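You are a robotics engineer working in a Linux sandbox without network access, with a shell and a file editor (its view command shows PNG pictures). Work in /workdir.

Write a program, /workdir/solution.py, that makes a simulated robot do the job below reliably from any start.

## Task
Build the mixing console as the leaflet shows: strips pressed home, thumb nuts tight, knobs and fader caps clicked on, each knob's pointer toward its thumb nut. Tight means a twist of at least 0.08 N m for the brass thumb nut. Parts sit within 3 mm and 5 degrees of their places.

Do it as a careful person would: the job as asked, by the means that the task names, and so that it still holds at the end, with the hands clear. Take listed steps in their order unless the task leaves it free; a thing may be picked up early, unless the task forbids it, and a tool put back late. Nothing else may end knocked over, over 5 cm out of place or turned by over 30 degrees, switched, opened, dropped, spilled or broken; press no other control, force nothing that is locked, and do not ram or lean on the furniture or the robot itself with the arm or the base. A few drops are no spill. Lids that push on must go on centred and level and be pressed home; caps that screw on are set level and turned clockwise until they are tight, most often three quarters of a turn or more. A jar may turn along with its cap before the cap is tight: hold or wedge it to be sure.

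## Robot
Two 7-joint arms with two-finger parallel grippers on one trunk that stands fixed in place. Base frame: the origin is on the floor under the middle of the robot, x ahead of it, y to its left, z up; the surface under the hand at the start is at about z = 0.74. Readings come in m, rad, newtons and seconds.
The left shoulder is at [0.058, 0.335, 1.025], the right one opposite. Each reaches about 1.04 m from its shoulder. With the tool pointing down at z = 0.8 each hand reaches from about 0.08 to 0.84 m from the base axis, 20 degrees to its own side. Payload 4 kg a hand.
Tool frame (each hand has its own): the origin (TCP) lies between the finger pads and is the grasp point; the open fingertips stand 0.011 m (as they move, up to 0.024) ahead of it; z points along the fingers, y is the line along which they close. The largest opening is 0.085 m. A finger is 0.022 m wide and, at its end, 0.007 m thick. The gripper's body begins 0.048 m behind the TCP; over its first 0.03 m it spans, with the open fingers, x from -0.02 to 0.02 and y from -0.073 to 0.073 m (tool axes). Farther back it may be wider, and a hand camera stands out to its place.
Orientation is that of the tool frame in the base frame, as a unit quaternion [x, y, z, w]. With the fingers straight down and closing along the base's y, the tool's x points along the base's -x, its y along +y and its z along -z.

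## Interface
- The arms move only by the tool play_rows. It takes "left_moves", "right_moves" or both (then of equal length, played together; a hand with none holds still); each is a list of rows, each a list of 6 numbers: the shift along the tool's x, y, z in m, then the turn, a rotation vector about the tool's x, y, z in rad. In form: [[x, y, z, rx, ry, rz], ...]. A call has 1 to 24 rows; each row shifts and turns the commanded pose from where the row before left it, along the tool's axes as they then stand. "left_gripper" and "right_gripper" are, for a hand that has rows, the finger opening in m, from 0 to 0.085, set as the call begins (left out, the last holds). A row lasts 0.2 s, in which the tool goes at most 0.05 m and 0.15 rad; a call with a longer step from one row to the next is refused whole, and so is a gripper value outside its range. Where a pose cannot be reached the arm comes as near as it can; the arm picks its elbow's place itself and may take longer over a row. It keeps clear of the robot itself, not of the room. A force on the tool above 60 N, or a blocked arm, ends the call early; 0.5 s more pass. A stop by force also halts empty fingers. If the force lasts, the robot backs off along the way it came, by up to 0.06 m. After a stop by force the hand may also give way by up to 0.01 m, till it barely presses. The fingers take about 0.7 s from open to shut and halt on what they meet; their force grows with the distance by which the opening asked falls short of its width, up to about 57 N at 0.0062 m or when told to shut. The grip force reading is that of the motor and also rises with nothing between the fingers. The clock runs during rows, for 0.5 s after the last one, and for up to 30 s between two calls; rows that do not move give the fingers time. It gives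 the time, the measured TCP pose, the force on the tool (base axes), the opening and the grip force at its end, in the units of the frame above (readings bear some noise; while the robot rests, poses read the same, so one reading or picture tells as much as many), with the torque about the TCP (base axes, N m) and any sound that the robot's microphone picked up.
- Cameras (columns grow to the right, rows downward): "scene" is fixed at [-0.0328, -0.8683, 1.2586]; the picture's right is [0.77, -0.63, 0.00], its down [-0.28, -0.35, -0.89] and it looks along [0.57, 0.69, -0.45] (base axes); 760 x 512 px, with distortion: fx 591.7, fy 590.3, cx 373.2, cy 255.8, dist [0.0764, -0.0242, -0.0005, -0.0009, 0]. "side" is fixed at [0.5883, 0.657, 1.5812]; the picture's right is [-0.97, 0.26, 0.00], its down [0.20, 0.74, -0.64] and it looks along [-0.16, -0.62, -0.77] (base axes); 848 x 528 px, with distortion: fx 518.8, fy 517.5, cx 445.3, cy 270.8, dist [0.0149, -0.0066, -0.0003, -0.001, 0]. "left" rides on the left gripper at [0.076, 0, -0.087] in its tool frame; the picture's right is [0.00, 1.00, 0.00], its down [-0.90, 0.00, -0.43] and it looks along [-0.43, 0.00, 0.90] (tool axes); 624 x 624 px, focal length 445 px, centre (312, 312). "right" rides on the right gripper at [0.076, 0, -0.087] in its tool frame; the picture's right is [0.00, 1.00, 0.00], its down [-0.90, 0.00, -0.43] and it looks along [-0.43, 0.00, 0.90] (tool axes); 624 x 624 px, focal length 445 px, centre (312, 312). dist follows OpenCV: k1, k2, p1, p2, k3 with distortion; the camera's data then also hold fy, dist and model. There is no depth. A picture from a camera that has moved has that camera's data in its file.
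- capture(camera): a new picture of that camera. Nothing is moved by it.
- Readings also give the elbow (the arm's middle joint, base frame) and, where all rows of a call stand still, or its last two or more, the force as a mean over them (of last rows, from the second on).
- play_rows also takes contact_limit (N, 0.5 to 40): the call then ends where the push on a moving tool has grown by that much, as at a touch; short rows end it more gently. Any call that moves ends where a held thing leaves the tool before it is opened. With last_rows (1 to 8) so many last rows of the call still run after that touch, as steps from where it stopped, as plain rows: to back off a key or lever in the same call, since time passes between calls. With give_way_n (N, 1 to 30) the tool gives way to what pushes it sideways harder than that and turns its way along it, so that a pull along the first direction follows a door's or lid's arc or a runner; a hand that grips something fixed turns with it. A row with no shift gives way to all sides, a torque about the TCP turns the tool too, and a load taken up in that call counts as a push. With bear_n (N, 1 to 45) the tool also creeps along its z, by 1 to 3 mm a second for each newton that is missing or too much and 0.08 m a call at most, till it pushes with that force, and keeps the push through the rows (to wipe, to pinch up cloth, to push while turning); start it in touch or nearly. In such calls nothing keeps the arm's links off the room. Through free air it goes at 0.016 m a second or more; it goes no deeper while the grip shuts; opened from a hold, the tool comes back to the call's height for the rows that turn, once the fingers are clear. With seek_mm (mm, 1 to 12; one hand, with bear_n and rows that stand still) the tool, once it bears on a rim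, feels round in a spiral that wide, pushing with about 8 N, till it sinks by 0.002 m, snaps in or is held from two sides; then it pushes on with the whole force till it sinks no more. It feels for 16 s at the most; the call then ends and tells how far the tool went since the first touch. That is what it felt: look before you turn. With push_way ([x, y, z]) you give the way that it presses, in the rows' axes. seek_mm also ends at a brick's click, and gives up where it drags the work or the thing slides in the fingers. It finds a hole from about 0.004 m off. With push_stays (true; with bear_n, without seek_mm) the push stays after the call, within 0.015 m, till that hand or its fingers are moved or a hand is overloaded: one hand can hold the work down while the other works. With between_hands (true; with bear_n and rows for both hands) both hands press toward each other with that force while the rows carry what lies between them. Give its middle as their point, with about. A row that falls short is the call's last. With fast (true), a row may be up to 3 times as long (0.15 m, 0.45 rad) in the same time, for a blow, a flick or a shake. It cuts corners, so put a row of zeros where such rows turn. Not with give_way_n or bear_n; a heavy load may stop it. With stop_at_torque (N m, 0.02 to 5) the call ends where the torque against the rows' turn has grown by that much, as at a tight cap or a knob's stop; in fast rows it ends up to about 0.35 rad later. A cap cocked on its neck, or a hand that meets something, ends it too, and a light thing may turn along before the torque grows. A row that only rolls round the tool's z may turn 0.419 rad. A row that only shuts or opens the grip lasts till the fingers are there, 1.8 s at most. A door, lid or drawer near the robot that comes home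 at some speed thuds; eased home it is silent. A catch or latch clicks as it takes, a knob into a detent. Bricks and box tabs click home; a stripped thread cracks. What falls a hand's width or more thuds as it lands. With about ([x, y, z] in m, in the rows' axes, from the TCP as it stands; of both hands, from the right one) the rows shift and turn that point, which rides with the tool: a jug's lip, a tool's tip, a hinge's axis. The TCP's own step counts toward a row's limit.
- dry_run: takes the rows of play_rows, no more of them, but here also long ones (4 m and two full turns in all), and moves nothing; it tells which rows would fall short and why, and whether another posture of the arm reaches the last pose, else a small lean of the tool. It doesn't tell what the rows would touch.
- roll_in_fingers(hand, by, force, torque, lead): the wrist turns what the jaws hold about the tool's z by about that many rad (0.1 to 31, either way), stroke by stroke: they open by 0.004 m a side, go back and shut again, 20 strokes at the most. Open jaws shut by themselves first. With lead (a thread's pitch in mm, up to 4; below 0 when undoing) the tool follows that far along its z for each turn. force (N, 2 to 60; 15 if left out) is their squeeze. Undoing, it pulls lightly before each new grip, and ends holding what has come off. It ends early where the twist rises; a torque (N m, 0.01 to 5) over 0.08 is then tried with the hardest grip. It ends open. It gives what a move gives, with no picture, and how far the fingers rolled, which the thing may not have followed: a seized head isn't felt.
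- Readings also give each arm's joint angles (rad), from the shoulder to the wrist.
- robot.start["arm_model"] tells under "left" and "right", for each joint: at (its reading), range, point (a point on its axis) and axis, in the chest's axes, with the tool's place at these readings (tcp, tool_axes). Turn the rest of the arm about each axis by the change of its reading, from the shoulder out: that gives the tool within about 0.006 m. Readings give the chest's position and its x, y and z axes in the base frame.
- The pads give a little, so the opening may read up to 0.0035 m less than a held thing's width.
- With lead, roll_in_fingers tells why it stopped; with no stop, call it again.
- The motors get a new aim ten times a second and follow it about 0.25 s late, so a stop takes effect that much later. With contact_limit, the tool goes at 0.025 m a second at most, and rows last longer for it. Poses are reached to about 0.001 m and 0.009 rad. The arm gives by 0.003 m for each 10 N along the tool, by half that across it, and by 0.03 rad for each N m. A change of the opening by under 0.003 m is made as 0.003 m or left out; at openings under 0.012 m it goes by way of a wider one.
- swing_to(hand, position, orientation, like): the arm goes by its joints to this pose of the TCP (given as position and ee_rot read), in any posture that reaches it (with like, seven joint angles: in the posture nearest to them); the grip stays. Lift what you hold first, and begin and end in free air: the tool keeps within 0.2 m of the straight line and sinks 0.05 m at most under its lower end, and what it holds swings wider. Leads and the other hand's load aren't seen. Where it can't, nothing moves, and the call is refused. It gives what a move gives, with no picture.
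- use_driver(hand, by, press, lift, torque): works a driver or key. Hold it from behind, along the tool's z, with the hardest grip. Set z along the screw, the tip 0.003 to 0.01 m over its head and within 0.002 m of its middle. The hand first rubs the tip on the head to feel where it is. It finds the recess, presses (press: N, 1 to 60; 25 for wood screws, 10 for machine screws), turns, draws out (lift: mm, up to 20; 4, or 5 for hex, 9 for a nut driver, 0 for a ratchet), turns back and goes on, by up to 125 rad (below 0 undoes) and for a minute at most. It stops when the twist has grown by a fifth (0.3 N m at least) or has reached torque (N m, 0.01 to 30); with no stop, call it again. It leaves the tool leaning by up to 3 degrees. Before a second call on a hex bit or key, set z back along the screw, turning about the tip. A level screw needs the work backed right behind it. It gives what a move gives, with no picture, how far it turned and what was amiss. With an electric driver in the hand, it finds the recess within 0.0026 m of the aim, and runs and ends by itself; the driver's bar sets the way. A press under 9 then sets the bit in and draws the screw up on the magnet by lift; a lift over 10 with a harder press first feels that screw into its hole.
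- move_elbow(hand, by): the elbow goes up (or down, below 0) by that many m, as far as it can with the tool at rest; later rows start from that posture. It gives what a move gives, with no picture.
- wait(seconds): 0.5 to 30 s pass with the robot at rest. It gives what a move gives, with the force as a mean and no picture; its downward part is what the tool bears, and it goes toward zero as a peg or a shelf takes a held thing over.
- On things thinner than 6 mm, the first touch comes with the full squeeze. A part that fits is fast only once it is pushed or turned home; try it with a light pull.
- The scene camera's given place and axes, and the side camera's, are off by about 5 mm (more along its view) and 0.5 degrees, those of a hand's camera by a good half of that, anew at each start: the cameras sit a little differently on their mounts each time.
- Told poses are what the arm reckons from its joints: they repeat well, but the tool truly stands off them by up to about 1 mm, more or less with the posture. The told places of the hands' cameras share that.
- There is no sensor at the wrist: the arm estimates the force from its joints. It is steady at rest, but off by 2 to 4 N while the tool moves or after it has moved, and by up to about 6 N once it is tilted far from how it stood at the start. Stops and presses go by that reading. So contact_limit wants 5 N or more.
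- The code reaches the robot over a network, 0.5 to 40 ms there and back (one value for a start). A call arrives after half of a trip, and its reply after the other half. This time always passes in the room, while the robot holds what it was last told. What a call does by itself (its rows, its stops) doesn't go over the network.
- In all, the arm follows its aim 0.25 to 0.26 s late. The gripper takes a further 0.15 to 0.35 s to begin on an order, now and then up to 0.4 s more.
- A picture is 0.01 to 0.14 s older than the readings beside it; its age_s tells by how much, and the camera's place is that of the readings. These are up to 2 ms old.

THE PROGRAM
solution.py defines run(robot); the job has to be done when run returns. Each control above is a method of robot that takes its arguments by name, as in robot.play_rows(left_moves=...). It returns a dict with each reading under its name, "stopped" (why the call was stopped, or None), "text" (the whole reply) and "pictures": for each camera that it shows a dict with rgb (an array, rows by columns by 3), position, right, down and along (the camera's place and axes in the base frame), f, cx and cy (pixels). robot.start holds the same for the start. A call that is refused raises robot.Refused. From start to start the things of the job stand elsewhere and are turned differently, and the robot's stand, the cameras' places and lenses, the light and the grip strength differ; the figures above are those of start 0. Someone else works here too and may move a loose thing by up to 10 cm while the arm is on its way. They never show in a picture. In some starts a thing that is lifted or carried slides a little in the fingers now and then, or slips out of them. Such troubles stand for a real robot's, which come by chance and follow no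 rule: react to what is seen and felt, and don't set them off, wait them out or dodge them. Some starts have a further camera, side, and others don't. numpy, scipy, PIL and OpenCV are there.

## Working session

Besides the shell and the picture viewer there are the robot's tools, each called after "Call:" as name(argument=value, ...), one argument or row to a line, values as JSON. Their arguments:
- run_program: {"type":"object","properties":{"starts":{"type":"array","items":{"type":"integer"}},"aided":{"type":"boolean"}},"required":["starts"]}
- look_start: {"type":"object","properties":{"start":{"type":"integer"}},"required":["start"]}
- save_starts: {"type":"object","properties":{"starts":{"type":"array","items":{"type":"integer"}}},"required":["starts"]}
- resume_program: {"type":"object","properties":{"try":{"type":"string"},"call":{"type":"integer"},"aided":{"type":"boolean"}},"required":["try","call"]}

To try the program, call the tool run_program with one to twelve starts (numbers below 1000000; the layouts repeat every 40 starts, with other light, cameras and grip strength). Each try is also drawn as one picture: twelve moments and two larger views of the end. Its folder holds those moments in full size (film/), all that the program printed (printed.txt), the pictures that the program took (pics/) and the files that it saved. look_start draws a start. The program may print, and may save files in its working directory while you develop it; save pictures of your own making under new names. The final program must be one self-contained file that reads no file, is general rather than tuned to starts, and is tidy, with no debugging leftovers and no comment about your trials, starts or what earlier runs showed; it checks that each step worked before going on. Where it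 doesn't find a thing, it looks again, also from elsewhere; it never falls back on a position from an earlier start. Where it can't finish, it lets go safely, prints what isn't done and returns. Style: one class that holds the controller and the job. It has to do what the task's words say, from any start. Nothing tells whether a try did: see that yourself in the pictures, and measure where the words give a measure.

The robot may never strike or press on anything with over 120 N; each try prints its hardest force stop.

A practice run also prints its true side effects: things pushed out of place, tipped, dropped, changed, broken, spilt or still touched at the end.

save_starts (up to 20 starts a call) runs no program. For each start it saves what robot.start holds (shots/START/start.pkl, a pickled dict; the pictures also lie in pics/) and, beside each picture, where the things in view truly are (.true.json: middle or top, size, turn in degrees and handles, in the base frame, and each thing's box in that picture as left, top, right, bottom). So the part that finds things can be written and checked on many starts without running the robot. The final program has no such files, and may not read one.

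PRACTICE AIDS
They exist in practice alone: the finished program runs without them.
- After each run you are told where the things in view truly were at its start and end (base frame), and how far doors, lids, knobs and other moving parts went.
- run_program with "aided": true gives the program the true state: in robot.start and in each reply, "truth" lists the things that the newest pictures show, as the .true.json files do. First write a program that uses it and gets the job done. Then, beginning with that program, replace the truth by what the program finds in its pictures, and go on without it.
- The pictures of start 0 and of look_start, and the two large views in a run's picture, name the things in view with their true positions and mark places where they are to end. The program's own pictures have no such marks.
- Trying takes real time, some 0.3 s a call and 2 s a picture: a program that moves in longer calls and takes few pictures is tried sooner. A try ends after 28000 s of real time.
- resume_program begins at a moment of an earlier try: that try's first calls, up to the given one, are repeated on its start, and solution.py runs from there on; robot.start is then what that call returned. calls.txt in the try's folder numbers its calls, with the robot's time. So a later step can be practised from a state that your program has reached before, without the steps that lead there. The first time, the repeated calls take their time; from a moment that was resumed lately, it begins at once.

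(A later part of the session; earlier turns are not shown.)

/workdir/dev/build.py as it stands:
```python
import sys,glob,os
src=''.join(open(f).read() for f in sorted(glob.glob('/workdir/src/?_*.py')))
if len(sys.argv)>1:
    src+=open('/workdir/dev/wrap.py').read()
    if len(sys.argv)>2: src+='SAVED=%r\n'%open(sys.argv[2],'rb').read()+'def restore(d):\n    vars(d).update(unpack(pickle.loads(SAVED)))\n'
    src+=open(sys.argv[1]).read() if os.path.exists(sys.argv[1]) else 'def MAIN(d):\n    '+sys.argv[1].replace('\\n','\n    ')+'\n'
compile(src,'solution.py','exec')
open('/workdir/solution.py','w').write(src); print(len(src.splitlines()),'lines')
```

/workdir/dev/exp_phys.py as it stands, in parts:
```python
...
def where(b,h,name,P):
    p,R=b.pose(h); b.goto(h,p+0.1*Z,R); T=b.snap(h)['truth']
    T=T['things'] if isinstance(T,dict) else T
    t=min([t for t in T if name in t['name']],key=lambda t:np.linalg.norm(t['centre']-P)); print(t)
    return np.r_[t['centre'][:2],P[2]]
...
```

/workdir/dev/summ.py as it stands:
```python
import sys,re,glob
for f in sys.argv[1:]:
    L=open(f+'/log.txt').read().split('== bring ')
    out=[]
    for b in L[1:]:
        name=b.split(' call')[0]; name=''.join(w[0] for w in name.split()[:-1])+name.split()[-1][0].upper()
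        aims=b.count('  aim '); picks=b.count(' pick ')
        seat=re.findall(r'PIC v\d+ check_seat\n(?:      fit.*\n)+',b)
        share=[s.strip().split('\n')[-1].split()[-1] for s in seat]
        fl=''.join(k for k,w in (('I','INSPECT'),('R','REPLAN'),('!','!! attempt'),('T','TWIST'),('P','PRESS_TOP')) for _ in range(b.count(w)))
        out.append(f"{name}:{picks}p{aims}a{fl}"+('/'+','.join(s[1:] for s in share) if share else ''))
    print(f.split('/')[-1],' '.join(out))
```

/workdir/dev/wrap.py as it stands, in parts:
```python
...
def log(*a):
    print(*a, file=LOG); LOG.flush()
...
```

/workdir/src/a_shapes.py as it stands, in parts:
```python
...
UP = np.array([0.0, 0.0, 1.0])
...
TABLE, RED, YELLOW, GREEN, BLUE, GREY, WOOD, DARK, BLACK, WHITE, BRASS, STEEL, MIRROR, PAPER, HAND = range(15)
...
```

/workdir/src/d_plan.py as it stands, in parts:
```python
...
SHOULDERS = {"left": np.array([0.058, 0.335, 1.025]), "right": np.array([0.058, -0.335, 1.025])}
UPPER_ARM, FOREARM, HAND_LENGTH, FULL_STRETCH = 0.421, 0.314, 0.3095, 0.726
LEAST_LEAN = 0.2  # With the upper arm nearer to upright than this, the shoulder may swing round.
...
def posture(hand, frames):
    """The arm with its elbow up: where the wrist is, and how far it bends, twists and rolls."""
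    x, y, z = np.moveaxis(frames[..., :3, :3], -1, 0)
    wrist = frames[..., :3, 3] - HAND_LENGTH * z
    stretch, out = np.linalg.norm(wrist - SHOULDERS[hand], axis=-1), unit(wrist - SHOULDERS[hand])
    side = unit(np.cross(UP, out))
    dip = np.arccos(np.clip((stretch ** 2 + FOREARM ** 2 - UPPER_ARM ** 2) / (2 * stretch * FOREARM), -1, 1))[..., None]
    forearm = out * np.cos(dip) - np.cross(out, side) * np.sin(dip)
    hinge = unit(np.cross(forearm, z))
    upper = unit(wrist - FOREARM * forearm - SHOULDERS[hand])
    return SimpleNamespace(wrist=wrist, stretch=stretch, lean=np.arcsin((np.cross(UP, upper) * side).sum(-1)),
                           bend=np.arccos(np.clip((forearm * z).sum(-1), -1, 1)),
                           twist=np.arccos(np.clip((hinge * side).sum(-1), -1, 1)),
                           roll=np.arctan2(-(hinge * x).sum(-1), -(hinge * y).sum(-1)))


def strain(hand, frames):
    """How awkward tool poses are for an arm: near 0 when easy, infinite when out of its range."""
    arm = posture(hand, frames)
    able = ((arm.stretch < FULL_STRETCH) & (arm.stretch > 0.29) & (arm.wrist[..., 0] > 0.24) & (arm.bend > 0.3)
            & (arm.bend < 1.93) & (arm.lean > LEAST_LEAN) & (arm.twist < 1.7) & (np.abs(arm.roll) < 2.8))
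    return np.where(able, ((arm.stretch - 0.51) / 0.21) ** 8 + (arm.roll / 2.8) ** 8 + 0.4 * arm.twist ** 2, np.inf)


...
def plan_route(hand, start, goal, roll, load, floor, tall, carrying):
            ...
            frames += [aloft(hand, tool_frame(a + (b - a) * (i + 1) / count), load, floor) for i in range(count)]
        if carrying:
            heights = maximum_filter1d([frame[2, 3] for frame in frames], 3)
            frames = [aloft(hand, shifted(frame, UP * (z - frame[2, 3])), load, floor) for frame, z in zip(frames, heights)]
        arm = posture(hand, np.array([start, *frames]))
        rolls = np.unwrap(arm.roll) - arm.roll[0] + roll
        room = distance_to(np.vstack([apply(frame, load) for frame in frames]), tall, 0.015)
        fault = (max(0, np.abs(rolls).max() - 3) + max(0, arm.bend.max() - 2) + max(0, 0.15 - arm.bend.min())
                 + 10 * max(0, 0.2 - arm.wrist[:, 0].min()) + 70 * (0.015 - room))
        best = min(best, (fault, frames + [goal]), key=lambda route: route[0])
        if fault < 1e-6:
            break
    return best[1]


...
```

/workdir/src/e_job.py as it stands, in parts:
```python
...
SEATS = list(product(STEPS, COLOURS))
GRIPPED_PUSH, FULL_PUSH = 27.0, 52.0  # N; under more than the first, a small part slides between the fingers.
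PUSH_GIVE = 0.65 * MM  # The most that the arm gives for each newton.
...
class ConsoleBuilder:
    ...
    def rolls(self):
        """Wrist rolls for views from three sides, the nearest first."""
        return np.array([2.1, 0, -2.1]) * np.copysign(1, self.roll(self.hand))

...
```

Call:
run_program(
  starts=[6,10,12],
  aided=true,
)

```text
start 6: the program ran to its end; ended at 1531 s after 630 calls; force stops 1, the hardest at 60 N; side effects: none; picture: runs/022_start6/film.png
truly, at the start (base frame, m): console frame middle [0.416, 0.028, 0.772], turned -1.0 degrees; red channel strip middle [0.536, -0.234, 0.772], turned -84.0 degrees; yellow channel strip middle [0.483, 0.183, 0.772], turned -82.0 degrees; green channel strip middle [0.5, 0.295, 0.772], turned -106.0 degrees; blue channel strip middle [0.516, -0.15, 0.772], turned -84.0 degrees; brass thumb nut middle [0.444, -0.424, 0.747], turned 113.0 degrees; brass thumb nut middle [0.323, -0.34, 0.747], turned -44.0 degrees; brass thumb nut middle [0.311, 0.413, 0.747], turned -38.0 degrees; brass thumb nut middle [0.594, 0.388, 0.747], turned -37.0 degrees; large red knob middle [0.409, 0.379, 0.749], turned -69.0 degrees; large yellow knob middle [0.726, -0.412, 0.749], turned 82.0 degrees; large green knob middle [0.507, -0.335, 0.749], turned 2.0 degrees; large blue knob middle [0.665, 0.381, 0.749], turned 103.0 degrees; small red knob middle [0.558, 0.467, 0.749], turned -32.0 degrees; small yellow knob middle [0.353, -0.295, 0.749], turned -38.0 degrees; small green knob middle [0.639, -0.361, 0.749], turned 99.0 degrees
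truly, at the end (base frame, m): console frame middle [0.416, 0.028, 0.772], turned -1.0 degrees; red channel strip middle [0.326, 0.037, 0.783], turned 0.0 degrees; yellow channel strip middle [0.368, 0.037, 0.783], turned 0.0 degrees; green channel strip middle [0.41, 0.036, 0.783], turned -1.0 degrees; blue channel strip middle [0.452, 0.036, 0.783], turned 0.0 degrees; brass thumb nut middle [0.453, 0.112, 0.801], turned 112.0 degrees; brass thumb nut middle [0.327, 0.113, 0.801], turned -40.0 degrees; brass thumb nut middle [0.369, 0.113, 0.801], turned -33.0 degrees; brass thumb nut middle [0.411, 0.112, 0.801], turned -39.0 degrees; large red knob middle [0.326, 0.078, 0.804], turned 0.0 degrees; large yellow knob middle [0.368, 0.078, 0.804], turned 0.0 degrees; large green knob middle [0.41, 0.077, 0.804], turned -1.0 degrees; large blue knob middle [0.452, 0.077, 0.804], turned -1.0 degrees; small red knob middle [0.326, 0.046, 0.804], turned -2.0 degrees; small yellow knob middle [0.368, 0.046, 0.804], turned -1.0 degrees; small green knob middle [0.41, 0.045, 0.804], turned -1.0 degrees
['stopped', 'text', 'taken', 'truth', 'pictures']
taken
survey 20 t 52.5 real 110
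The console is built.
t 1531.1 real 1646 calls 629

start 10: the program ran to its end; ended at 1656 s after 704 calls; force stops 0; side effects: none; picture: runs/022_start10/film.png
truly, at the start (base frame, m): console frame middle [0.6, 0.002, 0.772], turned 6.0 degrees; red channel strip middle [0.815, -0.339, 0.76], turned -140.0 degrees; yellow channel strip middle [0.688, 0.165, 0.772], turned -89.0 degrees; green channel strip middle [0.638, 0.265, 0.76], turned 80.0 degrees; blue channel strip middle [0.671, -0.164, 0.772], turned -90.0 degrees; brass thumb nut middle [0.629, -0.507, 0.747], turned 162.0 degrees; brass thumb nut middle [0.491, -0.257, 0.747], turned 30.0 degrees; brass thumb nut middle [0.713, 0.495, 0.747], turned -146.0 degrees; brass thumb nut middle [0.496, 0.404, 0.747], turned 166.0 degrees; large red knob middle [0.583, 0.493, 0.749], turned -166.0 degrees; large yellow knob middle [0.492, -0.169, 0.749], turned 6.0 degrees; large green knob middle [0.687, -0.375, 0.749], turned -104.0 degrees; large blue knob middle [0.791, 0.254, 0.749], turned -32.0 degrees; small red knob middle [0.746, 0.347, 0.749], turned -95.0 degrees; small yellow knob middle [0.548, -0.15, 0.749], turned -2.0 degrees; small green knob middle [0.708, -0.28, 0.749], turned 55.0 degrees
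truly, at the end (base frame, m): console frame middle [0.6, 0.002, 0.772], turned 6.0 degrees; red channel strip middle [0.51, 0.001, 0.783], turned 6.0 degrees; yellow channel strip middle [0.551, 0.005, 0.783], turned 5.0 degrees; green channel strip middle [0.593, 0.009, 0.783], turned 6.0 degrees; blue channel strip middle [0.635, 0.014, 0.783], turned 6.0 degrees; brass thumb nut middle [0.627, 0.089, 0.801], turned 171.0 degrees; brass thumb nut middle [0.502, 0.077, 0.801], turned 39.0 degrees; brass thumb nut middle [0.585, 0.085, 0.801], turned -137.0 degrees; brass thumb nut middle [0.544, 0.081, 0.801], turned 175.0 degrees; large red knob middle [0.505, 0.042, 0.804], turned 7.0 degrees; large yellow knob middle [0.547, 0.046, 0.804], turned 6.0 degrees; large green knob middle [0.589, 0.05, 0.804], turned 6.0 degrees; large blue knob middle [0.631, 0.054, 0.804], turned 5.0 degrees; small red knob middle [0.509, 0.01, 0.804], turned 6.0 degrees; small yellow knob middle [0.551, 0.014, 0.804], turned 4.0 degrees; small green knob middle [0.592, 0.018, 0.804], turned 5.0 degrees
['stopped', 'text', 'taken', 'truth', 'pictures']
taken
survey 20 t 53.2 real 122
The console is built.
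t 1656.0 real 1719 calls 703

start 12: the program ran to its end; ended at 1975 s after 824 calls; force stops 0; side effects: none; picture: runs/022_start12/film.png
truly, at the start (base frame, m): console frame middle [0.542, 0.01, 0.772], turned -90.0 degrees; red channel strip middle [0.605, -0.25, 0.772], turned -97.0 degrees; yellow channel strip middle [0.493, 0.191, 0.772], turned -79.0 degrees; green channel strip middle [0.697, 0.294, 0.76], turned -164.0 degrees; blue channel strip middle [0.52, -0.164, 0.76], turned -81.0 degrees; brass thumb nut middle [0.556, -0.423, 0.747], turned 6.0 degrees; brass thumb nut middle [0.639, -0.324, 0.747], turned 19.0 degrees; brass thumb nut middle [0.488, 0.527, 0.747], turned -159.0 degrees; brass thumb nut middle [0.362, 0.257, 0.747], turned -79.0 degrees; large red knob middle [0.547, 0.456, 0.749], turned 24.0 degrees; large yellow knob middle [0.604, -0.456, 0.749], turned 176.0 degrees; large green knob middle [0.389, -0.476, 0.749], turned -50.0 degrees; large blue knob middle [0.518, 0.324, 0.749], turned 44.0 degrees; small red knob middle [0.466, 0.285, 0.749], turned 22.0 degrees; small yellow knob middle [0.487, -0.369, 0.749], turned -61.0 degrees; small green knob middle [0.692, -0.125, 0.749], turned -129.0 degrees
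truly, at the end (base frame, m): console frame middle [0.542, 0.01, 0.772], turned -90.0 degrees; red channel strip middle [0.55, 0.1, 0.783], turned -90.0 degrees; yellow channel strip middle [0.55, 0.058, 0.783], turned -90.0 degrees; green channel strip middle [0.55, 0.016, 0.783], turned -90.0 degrees; blue channel strip middle [0.55, -0.026, 0.783], turned -90.0 degrees; brass thumb nut middle [0.626, 0.016, 0.801], turned -79.0 degrees; brass thumb nut middle [0.626, 0.1, 0.801], turned 166.0 degrees; brass thumb nut middle [0.626, -0.026, 0.801], turned 115.0 degrees; brass thumb nut middle [0.626, 0.058, 0.801], turned -166.0 degrees; large red knob middle [0.591, 0.1, 0.804], turned -92.0 degrees; large yellow knob middle [0.591, 0.058, 0.804], turned -89.0 degrees; large green knob middle [0.591, 0.016, 0.804], turned -90.0 degrees; large blue knob middle [0.591, -0.026, 0.804], turned -90.0 degrees; small red knob middle [0.559, 0.1, 0.804], turned -91.0 degrees; small yellow knob middle [0.559, 0.058, 0.804], turned -89.0 degrees; small green knob middle [0.559, 0.016, 0.804], turned -90.0 degrees
['stopped', 'text', 'taken', 'truth', 'pictures']
taken
the hand did not get to where it was sent
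survey 20 t 189.4 real 200
The console is built.
t 1974.9 real 1933 calls 823
```

```bash
cd /workdir; head -48 runs/022_start12/log.txt | cut -c1-250; echo; tail -62 runs/022_start6/log.txt | cut -c1-230
```

```text
   c1 PIC v001 survey
   c2 t2 r n6  [600.4 -140.1 1119.7|0.0 t6.7] w85.3 [-0.7  1.2 -1.1] q0.2,0.6,-0.3 r-2.68/-2.78 
   c3 PIC v002 survey
   c4 t4 r n7  [629.4 -349.8 1120.8|-25.5 t7.0] w85.3 [ 0.4  0.6 -0.3] q-0.2,0.6,-0.3 r-2.65/-2.72 
   c5 PIC v003 survey
   c6 t6 r n7  [439.6 -339.9 1150.3|-34.1 t8.3] w85.3 [ 1.1 -0.6 -1.4] q-0.2,0.3,-0.3 r-2.49/-2.55 
   c7 PIC v004 survey
   c8 PIC v005 survey
 STRAIGHTEN
   c9 t8 l n2  [469.5 273.3 1100.0|-0.0 t0.2] w85.3 [ 0.   0.9 -1.8] q2.4,-0.8,1.4 r2.27/2.99 
   c10 t14 l n0  [559.6 300.4 1099.9|51.4 t0.1] w85.3 [-0.3 -0.6  0.5] q0.2,0.5,0.3 r2.29/2.17 
   c11 t16 l n6  [439.8 338.9 1150.0|34.2 t8.6] w85.3 [0.8 1.  0.1] q0.1,0.3,0.2 r2.62/2.55 
   c12 PIC v006 survey
   c13 t18 l n7  [630.8 350.4 1119.8|25.6 t6.5] w85.3 [ 0.2 -0.2 -0.5] q0.1,0.6,0.2 r2.80/2.72 
   c14 PIC v007 survey
   c15 t20 l n7  [599.1 139.8 1120.4|0.2 t7.3] w85.3 [-0.1  0.4  0.1] q0.4,0.6,0.1 r2.81/2.77 
   c16 PIC v008 survey
   c17 t25 r n14  [469.7 -600.0 979.0|-126.8 t0.3] w85.3 [ 0.4  0.7 -0.8] q-0.5,0.5,0.2 r-1.59/-1.50 
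   c18 t26 l n7  [539.7 8.6 961.6|25.2 t0.3] w85.3 [1.1 0.5 0.6] q0.7,0.7,0.2 r2.18/2.11 
   c19 PIC v009 calibrate
   c20 t31 l n18  [541.3 8.1 961.5|146.3 t0.2] w85.3 [0.7 0.8 0.7] q0.9,0.8,0.6 r0.27/-0.01 
   c21 PIC v010 calibrate
   c22 t35 l n18  [541.5 8.0 961.9|-93.9 t0.2] w85.3 [1.2 0.9 0.1] q1.0,0.9,1.1 r-1.62/-2.10 
   c23 PIC v011 calibrate
      fit console [ 0.8  2.3 -0.  -0.  -0.   4.6] 3573 0.93
   c24 t40 l n16  [469.9 600.1 978.8|-61.4 t0.2] w85.3 [ 0.1  0.2 -0.7] q0.1,0.7,1.2 r-0.93/-1.50 
   c25 t44 r n16  [542.7 11.0 962.9|-24.1 t0.4] w85.3 [-0.1  0.3 -0.4] q0.4,0.8,-0.4 r-1.96/-2.10 
   c26 PIC v012 calibrate
   c27 t48 r n18  [543.1 9.7 961.4|-144.5 t0.3] w85.3 [ 0.9 -0.7 -0.7] q0.7,0.7,0.1 r-0.06/-0.00 
   c28 PIC v013 calibrate
   c29 t52 r n18  [541.5 10.9 961.5|94.9 t0.4] w85.3 [ 0.1 -0.5  0.2] q0.9,0.8,0.6 r1.84/2.10 
   c30 PIC v014 calibrate
      fit console [-0.4 -0.7 -0.  -0.  -0.  -1.6] 3832 0.93
  take_in 42.3s - [] + [('strip', 1, '[605.4 -249.8 740.0|-97.4 t0.0]', True, 0.0), ('strip', 2, '[494.9 191.9 740.0|-78.3 t0.0]', True, 0.0), ('strip', 3, '[666.0 285.5 756.4|-163.7 t84.0]', True, 0.0), ('strip', 4, '[525.5 -196.2 756.4|-81.1 t84.0]
   c31 t87 r n23  [345.1 352.1 974.8|-128.6 t19.7] w85.3 [ 0.1 -0.3  0.3] q1.2,0.9,0.1 r0.25/0.28 
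 STRAIGHTEN
   c32 t88 r n3  [345.5 351.7 974.9|-128.7 t19.7] w85.3 [ 0.2 -0.3  0.2] q1.2,0.9,0.1 r0.25/0.28 
   c33 t96 r n0  [560.0 -299.7 1100.2|-51.4 t0.1] w85.3 [ 0.4  0.2 -2. ] q0.2,0.5,0.3 r-2.27/-2.17 
   c34 t100 r n20  [336.2 349.5 987.5|-105.1 t21.1] w85.3 [ 0.8 -0.8  0.8] q1.3,0.8,0.3 r-0.26/-0.14 
!! attempt survey RuntimeError('the hand did not get to where it was sent')
   c35 t105 r n24  [469.1 -600.9 980.7|161.9 t0.0] w85.3 [-1.   0.4 -0.9] q-0.0,0.6,0.9 r-0.68/-0.26 
   c36 PIC v015 survey
   c37 t111 r n23  [600.0 -138.9 1118.8|-0.1 t6.7] w85.3 [-0.1  0.6 -1.2] q0.8,0.9,1.6 r2.97/-2.77 
   c38 PIC v016 survey
   c39 t113 r n7  [631.1 -350.6 1119.7|-25.6 t7.1] w85.3 [ 0.   1.4 -0.4] q0.5,0.9,1.6 r3.03/-2.72 
   c40 PIC v017 survey
   c41 t118 r n24  [535.6 -345.7 1135.4|150.0 t0.8] w85.3 [ 0.8  0.8 -0.8] q0.5,0.5,0.9 r0.18/0.50 
   c42 t124 r n24  [440.7 -340.3 1151.1|-34.0 t8.5] w85.3 [-0.1 -0.6 -0.3] q0.2,0.3,0.3 r-2.66/-2.56 

   c571 t1478 r n1  [325.5 12.7 838.8|-90.7 t1.0] w0.0 [-3.  -3.1 51.7] q0.8,0.6,-0.1 r-0.53/-0.63 
   c572 t1479 r n1  [325.4 12.6 838.8|-90.7 t1.2] w0.0 [-3.1 -3.  57.2] q0.8,0.6,-0.1 r-0.53/-0.62 
   c573 t1480 r n1  [325.9 12.9 839.0|-90.6 t0.3] w0.0 [-2.1 -1.2  4.9] q0.8,0.6,-0.2 r-0.54/-0.64 
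   c574 t1481 r n1  [325.7 12.9 866.9|-90.6 t0.1] w30.1 [ 0.2  0.8 -0.7] q0.8,0.5,-0.2 r-0.55/-0.64 
   c575 t1483 r n3  [367.4 13.6 866.0|-90.6 t0.3] w0.0 [-3.  -0.7 -1. ] q0.7,0.6,-0.2 r-0.62/-0.71 
 PRESS_TOP
   c576 t1484 r n1  [367.2 13.7 866.3|-90.6 t0.1] w0.0 [-2.9 -0.7 -0.9] q0.7,0.6,-0.2 r-0.62/-0.71 
   c577 t1484 r n1  [367.9 13.1 849.0|-90.6 t0.3] w0.0 [-0.8 -1.3 -1. ] q0.7,0.6,-0.2 r-0.61/-0.71 
   c578 t1486 r n4 L [367.9 13.4 838.9|-90.6 t0.5] w0.0 [-0.8  0.8  3.8] q0.7,0.6,-0.2 r-0.61/-0.71 
   c579 t1486 r n1  [367.9 13.4 838.9|-90.6 t0.5] w0.0 [-1.8 -0.2  9.2] q0.7,0.6,-0.2 r-0.61/-0.71 
   c580 t1487 r n1  [367.9 13.4 838.8|-90.6 t0.5] w0.0 [-3.  -1.6 15.5] q0.7,0.6,-0.2 r-0.61/-0.71 
   c581 t1488 r n1  [367.9 13.4 838.8|-90.6 t0.6] w0.0 [-3.2 -1.7 20.5] q0.7,0.6,-0.2 r-0.60/-0.71 
   c582 t1489 r n1  [367.8 13.4 838.8|-90.7 t0.8] w0.0 [-2.3 -2.3 26. ] q0.7,0.6,-0.2 r-0.60/-0.71 
   c583 t1489 r n1  [367.8 13.3 838.8|-90.7 t0.9] w0.0 [-3.5 -1.5 31.3] q0.7,0.6,-0.2 r-0.60/-0.71 
   c584 t1490 r n1  [367.7 13.3 838.8|-90.7 t1.1] w0.0 [-2.7 -2.2 36.6] q0.7,0.6,-0.2 r-0.60/-0.70 
   c585 t1491 r n1  [367.6 13.3 838.8|-90.7 t1.2] w0.0 [-2.9 -2.3 42.1] q0.7,0.6,-0.2 r-0.60/-0.70 
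   c586 t1492 r n1  [367.6 13.3 838.7|-90.7 t1.4] w0.0 [-3.1 -2.4 47.5] q0.7,0.6,-0.2 r-0.59/-0.70 
   c587 t1492 r n1  [367.5 13.2 838.7|-90.7 t1.7] w0.0 [-3.3 -2.5 53. ] q0.7,0.6,-0.2 r-0.59/-0.70 
   c588 t1493 r n1  [367.4 13.1 838.7|-90.7 t1.8] w0.0 [-2.5 -0.9 57.4] q0.7,0.6,-0.2 r-0.59/-0.70 
   c589 t1494 r n1  [367.9 13.4 838.9|-90.6 t0.5] w0.0 [-1.9 -0.2  8.1] q0.7,0.6,-0.2 r-0.60/-0.71 
   c590 t1495 r n1  [367.5 12.5 864.7|-90.6 t0.5] w30.1 [-0.9 -1.6 -0.3] q0.7,0.6,-0.2 r-0.61/-0.72 
   c591 t1496 r n3  [409.3 12.3 865.9|-90.3 t0.4] w0.0 [ 0.3  0.  -0.7] q0.7,0.6,-0.2 r-0.69/-0.79 
 PRESS_TOP
   c592 t1497 r n1  [409.0 12.5 866.3|-90.2 t0.3] w0.0 [ 0.2 -0.1 -0.5] q0.7,0.6,-0.2 r-0.69/-0.79 
   c593 t1498 r n1  [409.7 13.4 848.8|-90.2 t0.3] w0.0 [ 0.5 -0.8 -0.7] q0.7,0.7,-0.2 r-0.68/-0.79 
   c594 t1499 r n1  [410.2 13.1 849.7|-90.6 t0.5] w0.0 [ 0.5 -0.8 -1.2] q0.7,0.6,-0.2 r-0.67/-0.77 
   c595 t1499 r n1  [408.9 12.8 849.2|-90.2 t0.4] w0.0 [ 0.2 -0.7 -1.1] q0.7,0.7,-0.2 r-0.68/-0.79 
   c596 t1501 r n4 L [410.0 12.6 838.8|-90.2 t0.3] w0.0 [-1.5 -1.4  2.4] q0.7,0.7,-0.2 r-0.68/-0.79 
   c597 t1502 r n1  [410.0 12.6 838.7|-90.2 t0.3] w0.0 [-2.6 -2.8  8.3] q0.7,0.7,-0.2 r-0.68/-0.79 
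   c598 t1502 r n1  [410.0 12.6 838.7|-90.2 t0.2] w0.0 [-3.9 -4.2 14.4] q0.7,0.7,-0.1 r-0.70/-0.79 
   c599 t1503 r n1  [409.9 12.6 838.7|-90.2 t0.4] w0.0 [-3.9 -3.7 18.9] q0.7,0.7,-0.1 r-0.69/-0.79 
   c600 t1504 r n1  [409.9 12.6 838.7|-90.2 t0.5] w0.0 [-3.9 -3.5 23.8] q0.7,0.7,-0.1 r-0.69/-0.79 
   c601 t1504 r n1  [409.8 12.5 838.7|-90.2 t0.6] w0.0 [-4.2 -3.5 28.9] q0.7,0.7,-0.1 r-0.69/-0.79 
   c602 t1505 r n1  [409.7 12.5 838.7|-90.2 t0.8] w0.0 [-3.6 -4.5 33.9] q0.7,0.7,-0.1 r-0.69/-0.79 
   c603 t1506 r n1  [409.7 12.5 838.6|-90.2 t0.9] w0.0 [-4.  -4.7 38.7] q0.7,0.7,-0.1 r-0.69/-0.78 
   c604 t1507 r n1  [409.6 12.4 838.6|-90.2 t1.2] w0.0 [-4.6 -4.9 43.8] q0.7,0.7,-0.1 r-0.69/-0.78 
   c605 t1507 r n1  [409.5 12.4 838.6|-90.2 t1.4] w0.0 [-3.7 -3.3 48.1] q0.7,0.6,-0.1 r-0.69/-0.78 
   c606 t1508 r n1  [409.5 12.4 838.6|-90.2 t1.5] w0.0 [-4.8 -4.7 53.7] q0.7,0.6,-0.1 r-0.69/-0.78 
   c607 t1509 r n1  [409.9 11.2 839.3|-90.3 t1.5] w0.0 [-0.6 -1.  -2. ] q0.7,0.6,-0.1 r-0.68/-0.77 ['stops so far: 1, the hardest at 60 N', 'stopped in row 1 (right hand): the force on the tool passed its limit at 60 N (the readin
   c608 t1510 r n1  [409.2 11.8 868.8|-90.3 t1.7] w30.1 [-0.4 -1.1 -1.5] q0.7,0.6,-0.1 r-0.68/-0.77 ['stops so far: 1, the hardest at 60 N']
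   c609 t1512 r n3  [451.7 12.7 866.2|-90.6 t0.3] w0.0 [-1.3 -1.  -1.3] q0.6,0.7,-0.2 r-0.75/-0.84 ['stops so far: 1, the hardest at 60 N']
 PRESS_TOP
   c610 t1513 r n1  [451.4 12.7 866.0|-90.5 t0.3] w0.0 [-1.4 -1.  -1.2] q0.6,0.7,-0.2 r-0.75/-0.84 ['stops so far: 1, the hardest at 60 N']
   c611 t1513 r n1  [451.2 12.8 849.1|-90.5 t0.1] w0.0 [-0.2  1.9 -1.5] q0.6,0.7,-0.1 r-0.75/-0.84 ['stops so far: 1, the hardest at 60 N']
   c612 t1514 r n1  [452.2 12.2 849.6|-90.6 t0.1] w0.0 [-0.4  1.9 -1.5] q0.6,0.7,-0.1 r-0.75/-0.84 ['stops so far: 1, the hardest at 60 N']
   c613 t1515 r n1  [452.0 12.2 849.5|-90.5 t0.2] w0.0 [-0.3  1.9 -1.6] q0.6,0.7,-0.1 r-0.75/-0.84 ['stops so far: 1, the hardest at 60 N']
   c614 t1516 r n4 L [451.7 12.1 839.2|-91.0 t0.3] w0.0 [-2.1  0.8  0.3] q0.6,0.7,-0.1 r-0.74/-0.83 ['stops so far: 1, the hardest at 60 N', 'stopped in row 4 (right hand): the force on the tool changed by as much as was asked; th
   c615 t1517 r n1  [451.8 12.2 839.2|-91.1 t0.3] w0.0 [-3.  -0.5  4.9] q0.6,0.7,-0.1 r-0.74/-0.83 ['stops so far: 1, the hardest at 60 N']
   c616 t1518 r n1  [451.8 12.2 839.1|-91.1 t0.2] w0.0 [-4.4 -1.7 10.3] q0.6,0.7,-0.1 r-0.73/-0.83 ['stops so far: 1, the hardest at 60 N']
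   c617 t1519 r n1  [451.7 12.2 839.1|-91.1 t0.5] w0.0 [-4.7 -1.8 14.9] q0.6,0.7,-0.1 r-0.73/-0.83 ['stops so far: 1, the hardest at 60 N']
   c618 t1519 r n1  [451.6 12.2 839.1|-91.1 t0.7] w0.0 [-4.  -2.4 19.3] q0.6,0.7,-0.1 r-0.73/-0.82 ['stops so far: 1, the hardest at 60 N']
   c619 t1520 r n1  [451.6 12.2 839.1|-91.1 t0.7] w0.0 [-4.5 -2.4 24.1] q0.6,0.7,-0.1 r-0.73/-0.82 ['stops so far: 1, the hardest at 60 N']
   c620 t1521 r n1  [451.5 12.1 839.1|-91.1 t1.1] w0.0 [-5.1 -2.7 29.1] q0.6,0.7,-0.1 r-0.73/-0.82 ['stops so far: 1, the hardest at 60 N']
   c621 t1522 r n1  [451.4 12.0 839.1|-91.1 t1.2] w0.0 [-3.9 -0.8 32.8] q0.6,0.7,-0.1 r-0.73/-0.82 ['stops so far: 1, the hardest at 60 N']
   c622 t1522 r n1  [451.4 12.1 839.1|-91.1 t1.3] w0.0 [-5.1 -1.8 38. ] q0.6,0.7,-0.1 r-0.73/-0.82 ['stops so far: 1, the hardest at 60 N']
   c623 t1523 r n1  [451.3 12.0 839.1|-91.1 t1.6] w0.0 [-4.2 -0.2 42. ] q0.6,0.7,-0.1 r-0.73/-0.82 ['stops so far: 1, the hardest at 60 N']
   c624 t1524 r n1  [451.2 12.0 839.0|-91.1 t1.7] w0.0 [-4.6 -2.1 47.4] q0.6,0.7,-0.1 r-0.72/-0.82 ['stops so far: 1, the hardest at 60 N']
   c625 t1524 r n1  [451.2 12.0 839.0|-91.1 t1.9] w0.0 [-5.2 -2.2 52. ] q0.6,0.7,-0.1 r-0.72/-0.81 ['stops so far: 1, the hardest at 60 N']
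   c626 t1525 r n1  [451.0 11.8 838.9|-91.1 t2.1] w0.0 [-4.9 -1.2 56.3] q0.6,0.7,-0.1 r-0.72/-0.81 ['stops so far: 1, the hardest at 60 N']
   c627 t1526 r n1  [451.7 12.2 839.1|-91.0 t0.3] w0.0 [-3.  -0.6  5.2] q0.6,0.7,-0.2 r-0.73/-0.83 ['stops so far: 1, the hardest at 60 N']
   c628 t1527 r n1  [450.8 11.9 866.4|-91.1 t0.3] w30.1 [ 0.1 -1.  -2.6] q0.6,0.7,-0.2 r-0.74/-0.83 ['stops so far: 1, the hardest at 60 N']
   c629 t1531 r n17  [472.7 -599.6 980.7|-170.6 t0.3] w30.1 [-2.3  0.3  0.3] q-0.4,0.5,0.3 r-0.87/-0.73 ['stops so far: 1, the hardest at 60 N']
```

```bash
cd /workdir; cat > dev/cross.py <<'E'
import re,sys,glob,numpy as np
R=[]
for f in sys.argv[1:]:
    q={}
    L=open(f+'/log.txt').read().split('\n')
    for i,l in enumerate(L):
        m=re.match(r'\s+c(\d+) t\d+ ([lr]) n\d+ L? ?\[(\S+) (\S+) (\S+)\|(\S+) t(\S+)\].* q(\S+),(\S+),(\S+) r',l)
        if not m: continue
        h=m[2]; s=1 if h=='l' else -1; p=np.array([float(m[k]) for k in (3,4,5)])/1000; t=float(m[7]); q1,q2=float(m[8]),float(m[9])
        q[h]=np.array([0.058+0.421*np.sin(q2)*np.cos(q1),s*(0.335-0.421*np.sin(q2)*np.sin(q1)),1.025+0.421*np.cos(q2)])
        o='r' if h=='l' else 'l'
        if o in q and t<8:
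            w=p+[0,0,0.31]
            R.append((np.linalg.norm(w-q[o]),f[-12:],int(m[1]),h,np.round(w,2),np.round(q[o],2),'STRAIGHT' in L[i+1]))
R.sort(key=lambda r:r[0]); seen={}
for r in R:
    if seen.get(r[1],0)<1: print('%.3f'%r[0],*r[1:]); seen[r[1]]=1
E
python3 dev/cross.py runs/017_start* runs/020_start* runs/022_start*; grep -c STRAIGHTEN runs/022_start*/log.txt; grep -H "did not get" runs/0{17,20}_start*/log.txt | cut -c1-100
```

```text
0.242 s/022_start6 53 r [0.46 0.18 1.19] [0.33 0.31 1.35] False
0.243 /022_start12 110 r [0.47 0.19 1.19] [0.33 0.31 1.35] False
0.271 s/020_start9 146 l [ 0.36 -0.22  1.15] [ 0.29 -0.36  1.37] False
0.284 s/017_start4 163 r [0.37 0.2  1.15] [0.29 0.36 1.37] False
0.297 s/020_start2 47 l [ 0.35 -0.17  1.31] [ 0.24 -0.43  1.39] False
0.316 s/017_start0 434 r [0.4  0.23 1.17] [0.25 0.39 1.39] False
0.325 s/020_start3 502 r [0.46 0.19 1.15] [0.29 0.36 1.37] False
0.329 s/020_start1 417 r [0.38 0.13 1.15] [0.29 0.36 1.37] False
0.332 s/017_start7 362 r [0.32 0.2  1.15] [0.24 0.41 1.39] False
0.335 /020_start13 452 l [ 0.41 -0.23  1.15] [ 0.25 -0.39  1.39] False
0.362 s/020_start5 45 r [0.44 0.18 1.19] [0.24 0.41 1.39] False
0.379 /020_start11 28 r [0.53 0.06 1.27] [0.3  0.34 1.37] False
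0.398 /020_start23 265 r [0.47 0.08 1.15] [0.29 0.36 1.37] False
0.409 s/017_start8 53 r [0.56 0.11 1.19] [0.29 0.36 1.37] False
0.429 /022_start10 69 r [ 0.51 -0.02  1.19] [0.33 0.34 1.35] False
0.500 s/020_start6 17 l [0.42 0.03 1.35] [ 0.24 -0.43  1.39] False
0.502 /020_start14 569 r [0.6  0.01 1.26] [0.26 0.36 1.39] False
0.578 /020_start12 19 l [0.53 0.05 1.29] [ 0.24 -0.43  1.39] False
0.607 /020_start10 19 l [0.56 0.07 1.3 ] [ 0.24 -0.43  1.39] False
runs/022_start10/log.txt:1
runs/022_start12/log.txt:3
runs/022_start6/log.txt:1
runs/020_start10/log.txt:!! attempt survey RuntimeError('the hand did not get to where it was sent')
runs/020_start12/log.txt:!! attempt survey RuntimeError('the hand did not get to where it was sent')
runs/020_start6/log.txt:!! attempt survey RuntimeError('the hand did not get to where it was sent')
```

```bash
cd /workdir; python3 - <<'E'
p='src/d_plan.py'; s=open(p).read()
def rep(a,b,cnt=1):
    global s
    assert s.count(a)==cnt,(s.count(a),a)
    s=s.replace(a,b)
rep('''UPPER_ARM, FOREARM, HAND''','''IDLE_ELBOWS = {"left": np.array([0.31, -0.32, 1.35]), "right": np.array([0.31, 0.32, 1.35])}  # Those of the other arm.
UPPER_ARM, FOREARM, HAND''')
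rep('''    """The arm with its elbow up: where the wrist is, and how far it bends, twists and rolls."""''',
    '''    """The arm with its elbow up: where the wrist is, its room from the other arm, and how it bends, twists and rolls."""''')
rep('''    return SimpleNamespace(wrist=wrist, stretch=stretch, lean=np.arcsin((np.cross(UP, upper) * side).sum(-1)),
''','''    return SimpleNamespace(wrist=wrist, stretch=stretch, room=np.linalg.norm(wrist - IDLE_ELBOWS[hand], axis=-1),
                           lean=np.arcsin((np.cross(UP, upper) * side).sum(-1)),
''')
rep('''    able = ((arm.stretch < FULL_STRETCH) & (arm.stretch > 0.29) & (arm.wrist[..., 0] > 0.24) & (arm.bend > 0.3)
            & (arm.bend < 1.93) & (arm.lean > LEAST_LEAN) & (arm.twist < 1.7) & (np.abs(arm.roll) < 2.8))
    return np.where(able, ((arm.stretch - 0.51) / 0.21) ** 8 + (arm.roll / 2.8) ** 8 + 0.4 * arm.twist ** 2, np.inf)
''','''    able = ((arm.stretch < FULL_STRETCH) & (arm.stretch > 0.29) & (arm.wrist[..., 0] > 0.24) & (arm.room > 0.22)
            & (arm.bend > 0.3) & (arm.bend < 1.93) & (arm.lean > LEAST_LEAN) & (arm.twist < 1.7) & (np.abs(arm.roll) < 2.8))
    cost = ((arm.stretch - 0.51) / 0.21) ** 8 + (arm.roll / 2.8) ** 8 + (0.24 / arm.room) ** 8 + 0.4 * arm.twist ** 2
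    return np.where(able, cost, np.inf)
''')
rep('''                 + 10 * max(0, 0.2 - arm.wrist[:, 0].min()) + 70 * (0.015 - room))''',
    '''                 + 10 * max(0, 0.2 - arm.wrist[:, 0].min(), 0.18 - arm.room.min()) + 70 * (0.015 - room))''')
open(p,'w').write(s)
p='src/e_job.py'; s=open(p).read()
rep("27.0, 52.0","27.0, 47.0")
open(p,'w').write(s)
E
python3 dev/build.py "d.build()"; python3 dev/summ.py runs/022_start* | cut -c1-260
```

```text
2023 lines
022_start10 sR:3p1a/.97 sY:1p1a/.83 sG:2p1a/.78 sB:1p1a/.88 nR:1p1a/.95 nY:1p1a/.89 nG:1p1a/.94 nB:1p2a/.41 lkR:1p1a/.98 lkY:1p1a/.95 lkG:1p1a/.96 lkB:2p2a/.97 skR:1p1a/.99 skY:1p1a/.96 skG:1p2a/.86 skB:1p1a/.98 cR:2p1a/.99 cY:1p1a/.95 cG:2p1a/.98 cB:1p1aPPPP/
022_start12 sR:1p1a/.97 sY:1p1a/.96 sG:3p1a/.89 sB:3p1a/.90 nR:8p1aIIIRRR/.88 nY:1p1a/.95 nG:1p1a/.97 nB:1p1a/.87 lkR:1p1a/.89 lkY:1p1a/.94 lkG:1p1aII/.97 lkB:1p1a/.97 skR:1p1a/.97 skY:1p1a/.92 skG:1p1a/.98 skB:1p1a/.99 cR:1p1a/.99 cY:1p1a/.00 cG:1p1a/.98 cB:1
022_start6 sR:1p1a/.98 sY:1p1a/.92 sG:1p1a/.89 sB:1p1a/.94 nR:2p1a/.83 nY:2p1a/.91 nG:1p1a/.83 nB:1p1a/.91 lkR:1p1a/.99 lkY:1p1a/.96 lkG:1p1a/.93 lkB:1p1a/.98 skR:1p1a/.96 skY:1p2a/.97 skG:1p1a/.86 skB:1p1a/.89 cR:1p1a/.98 cY:1p1a/.98 cG:1p1a/.97 cB:1p2aPPPP/.
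```

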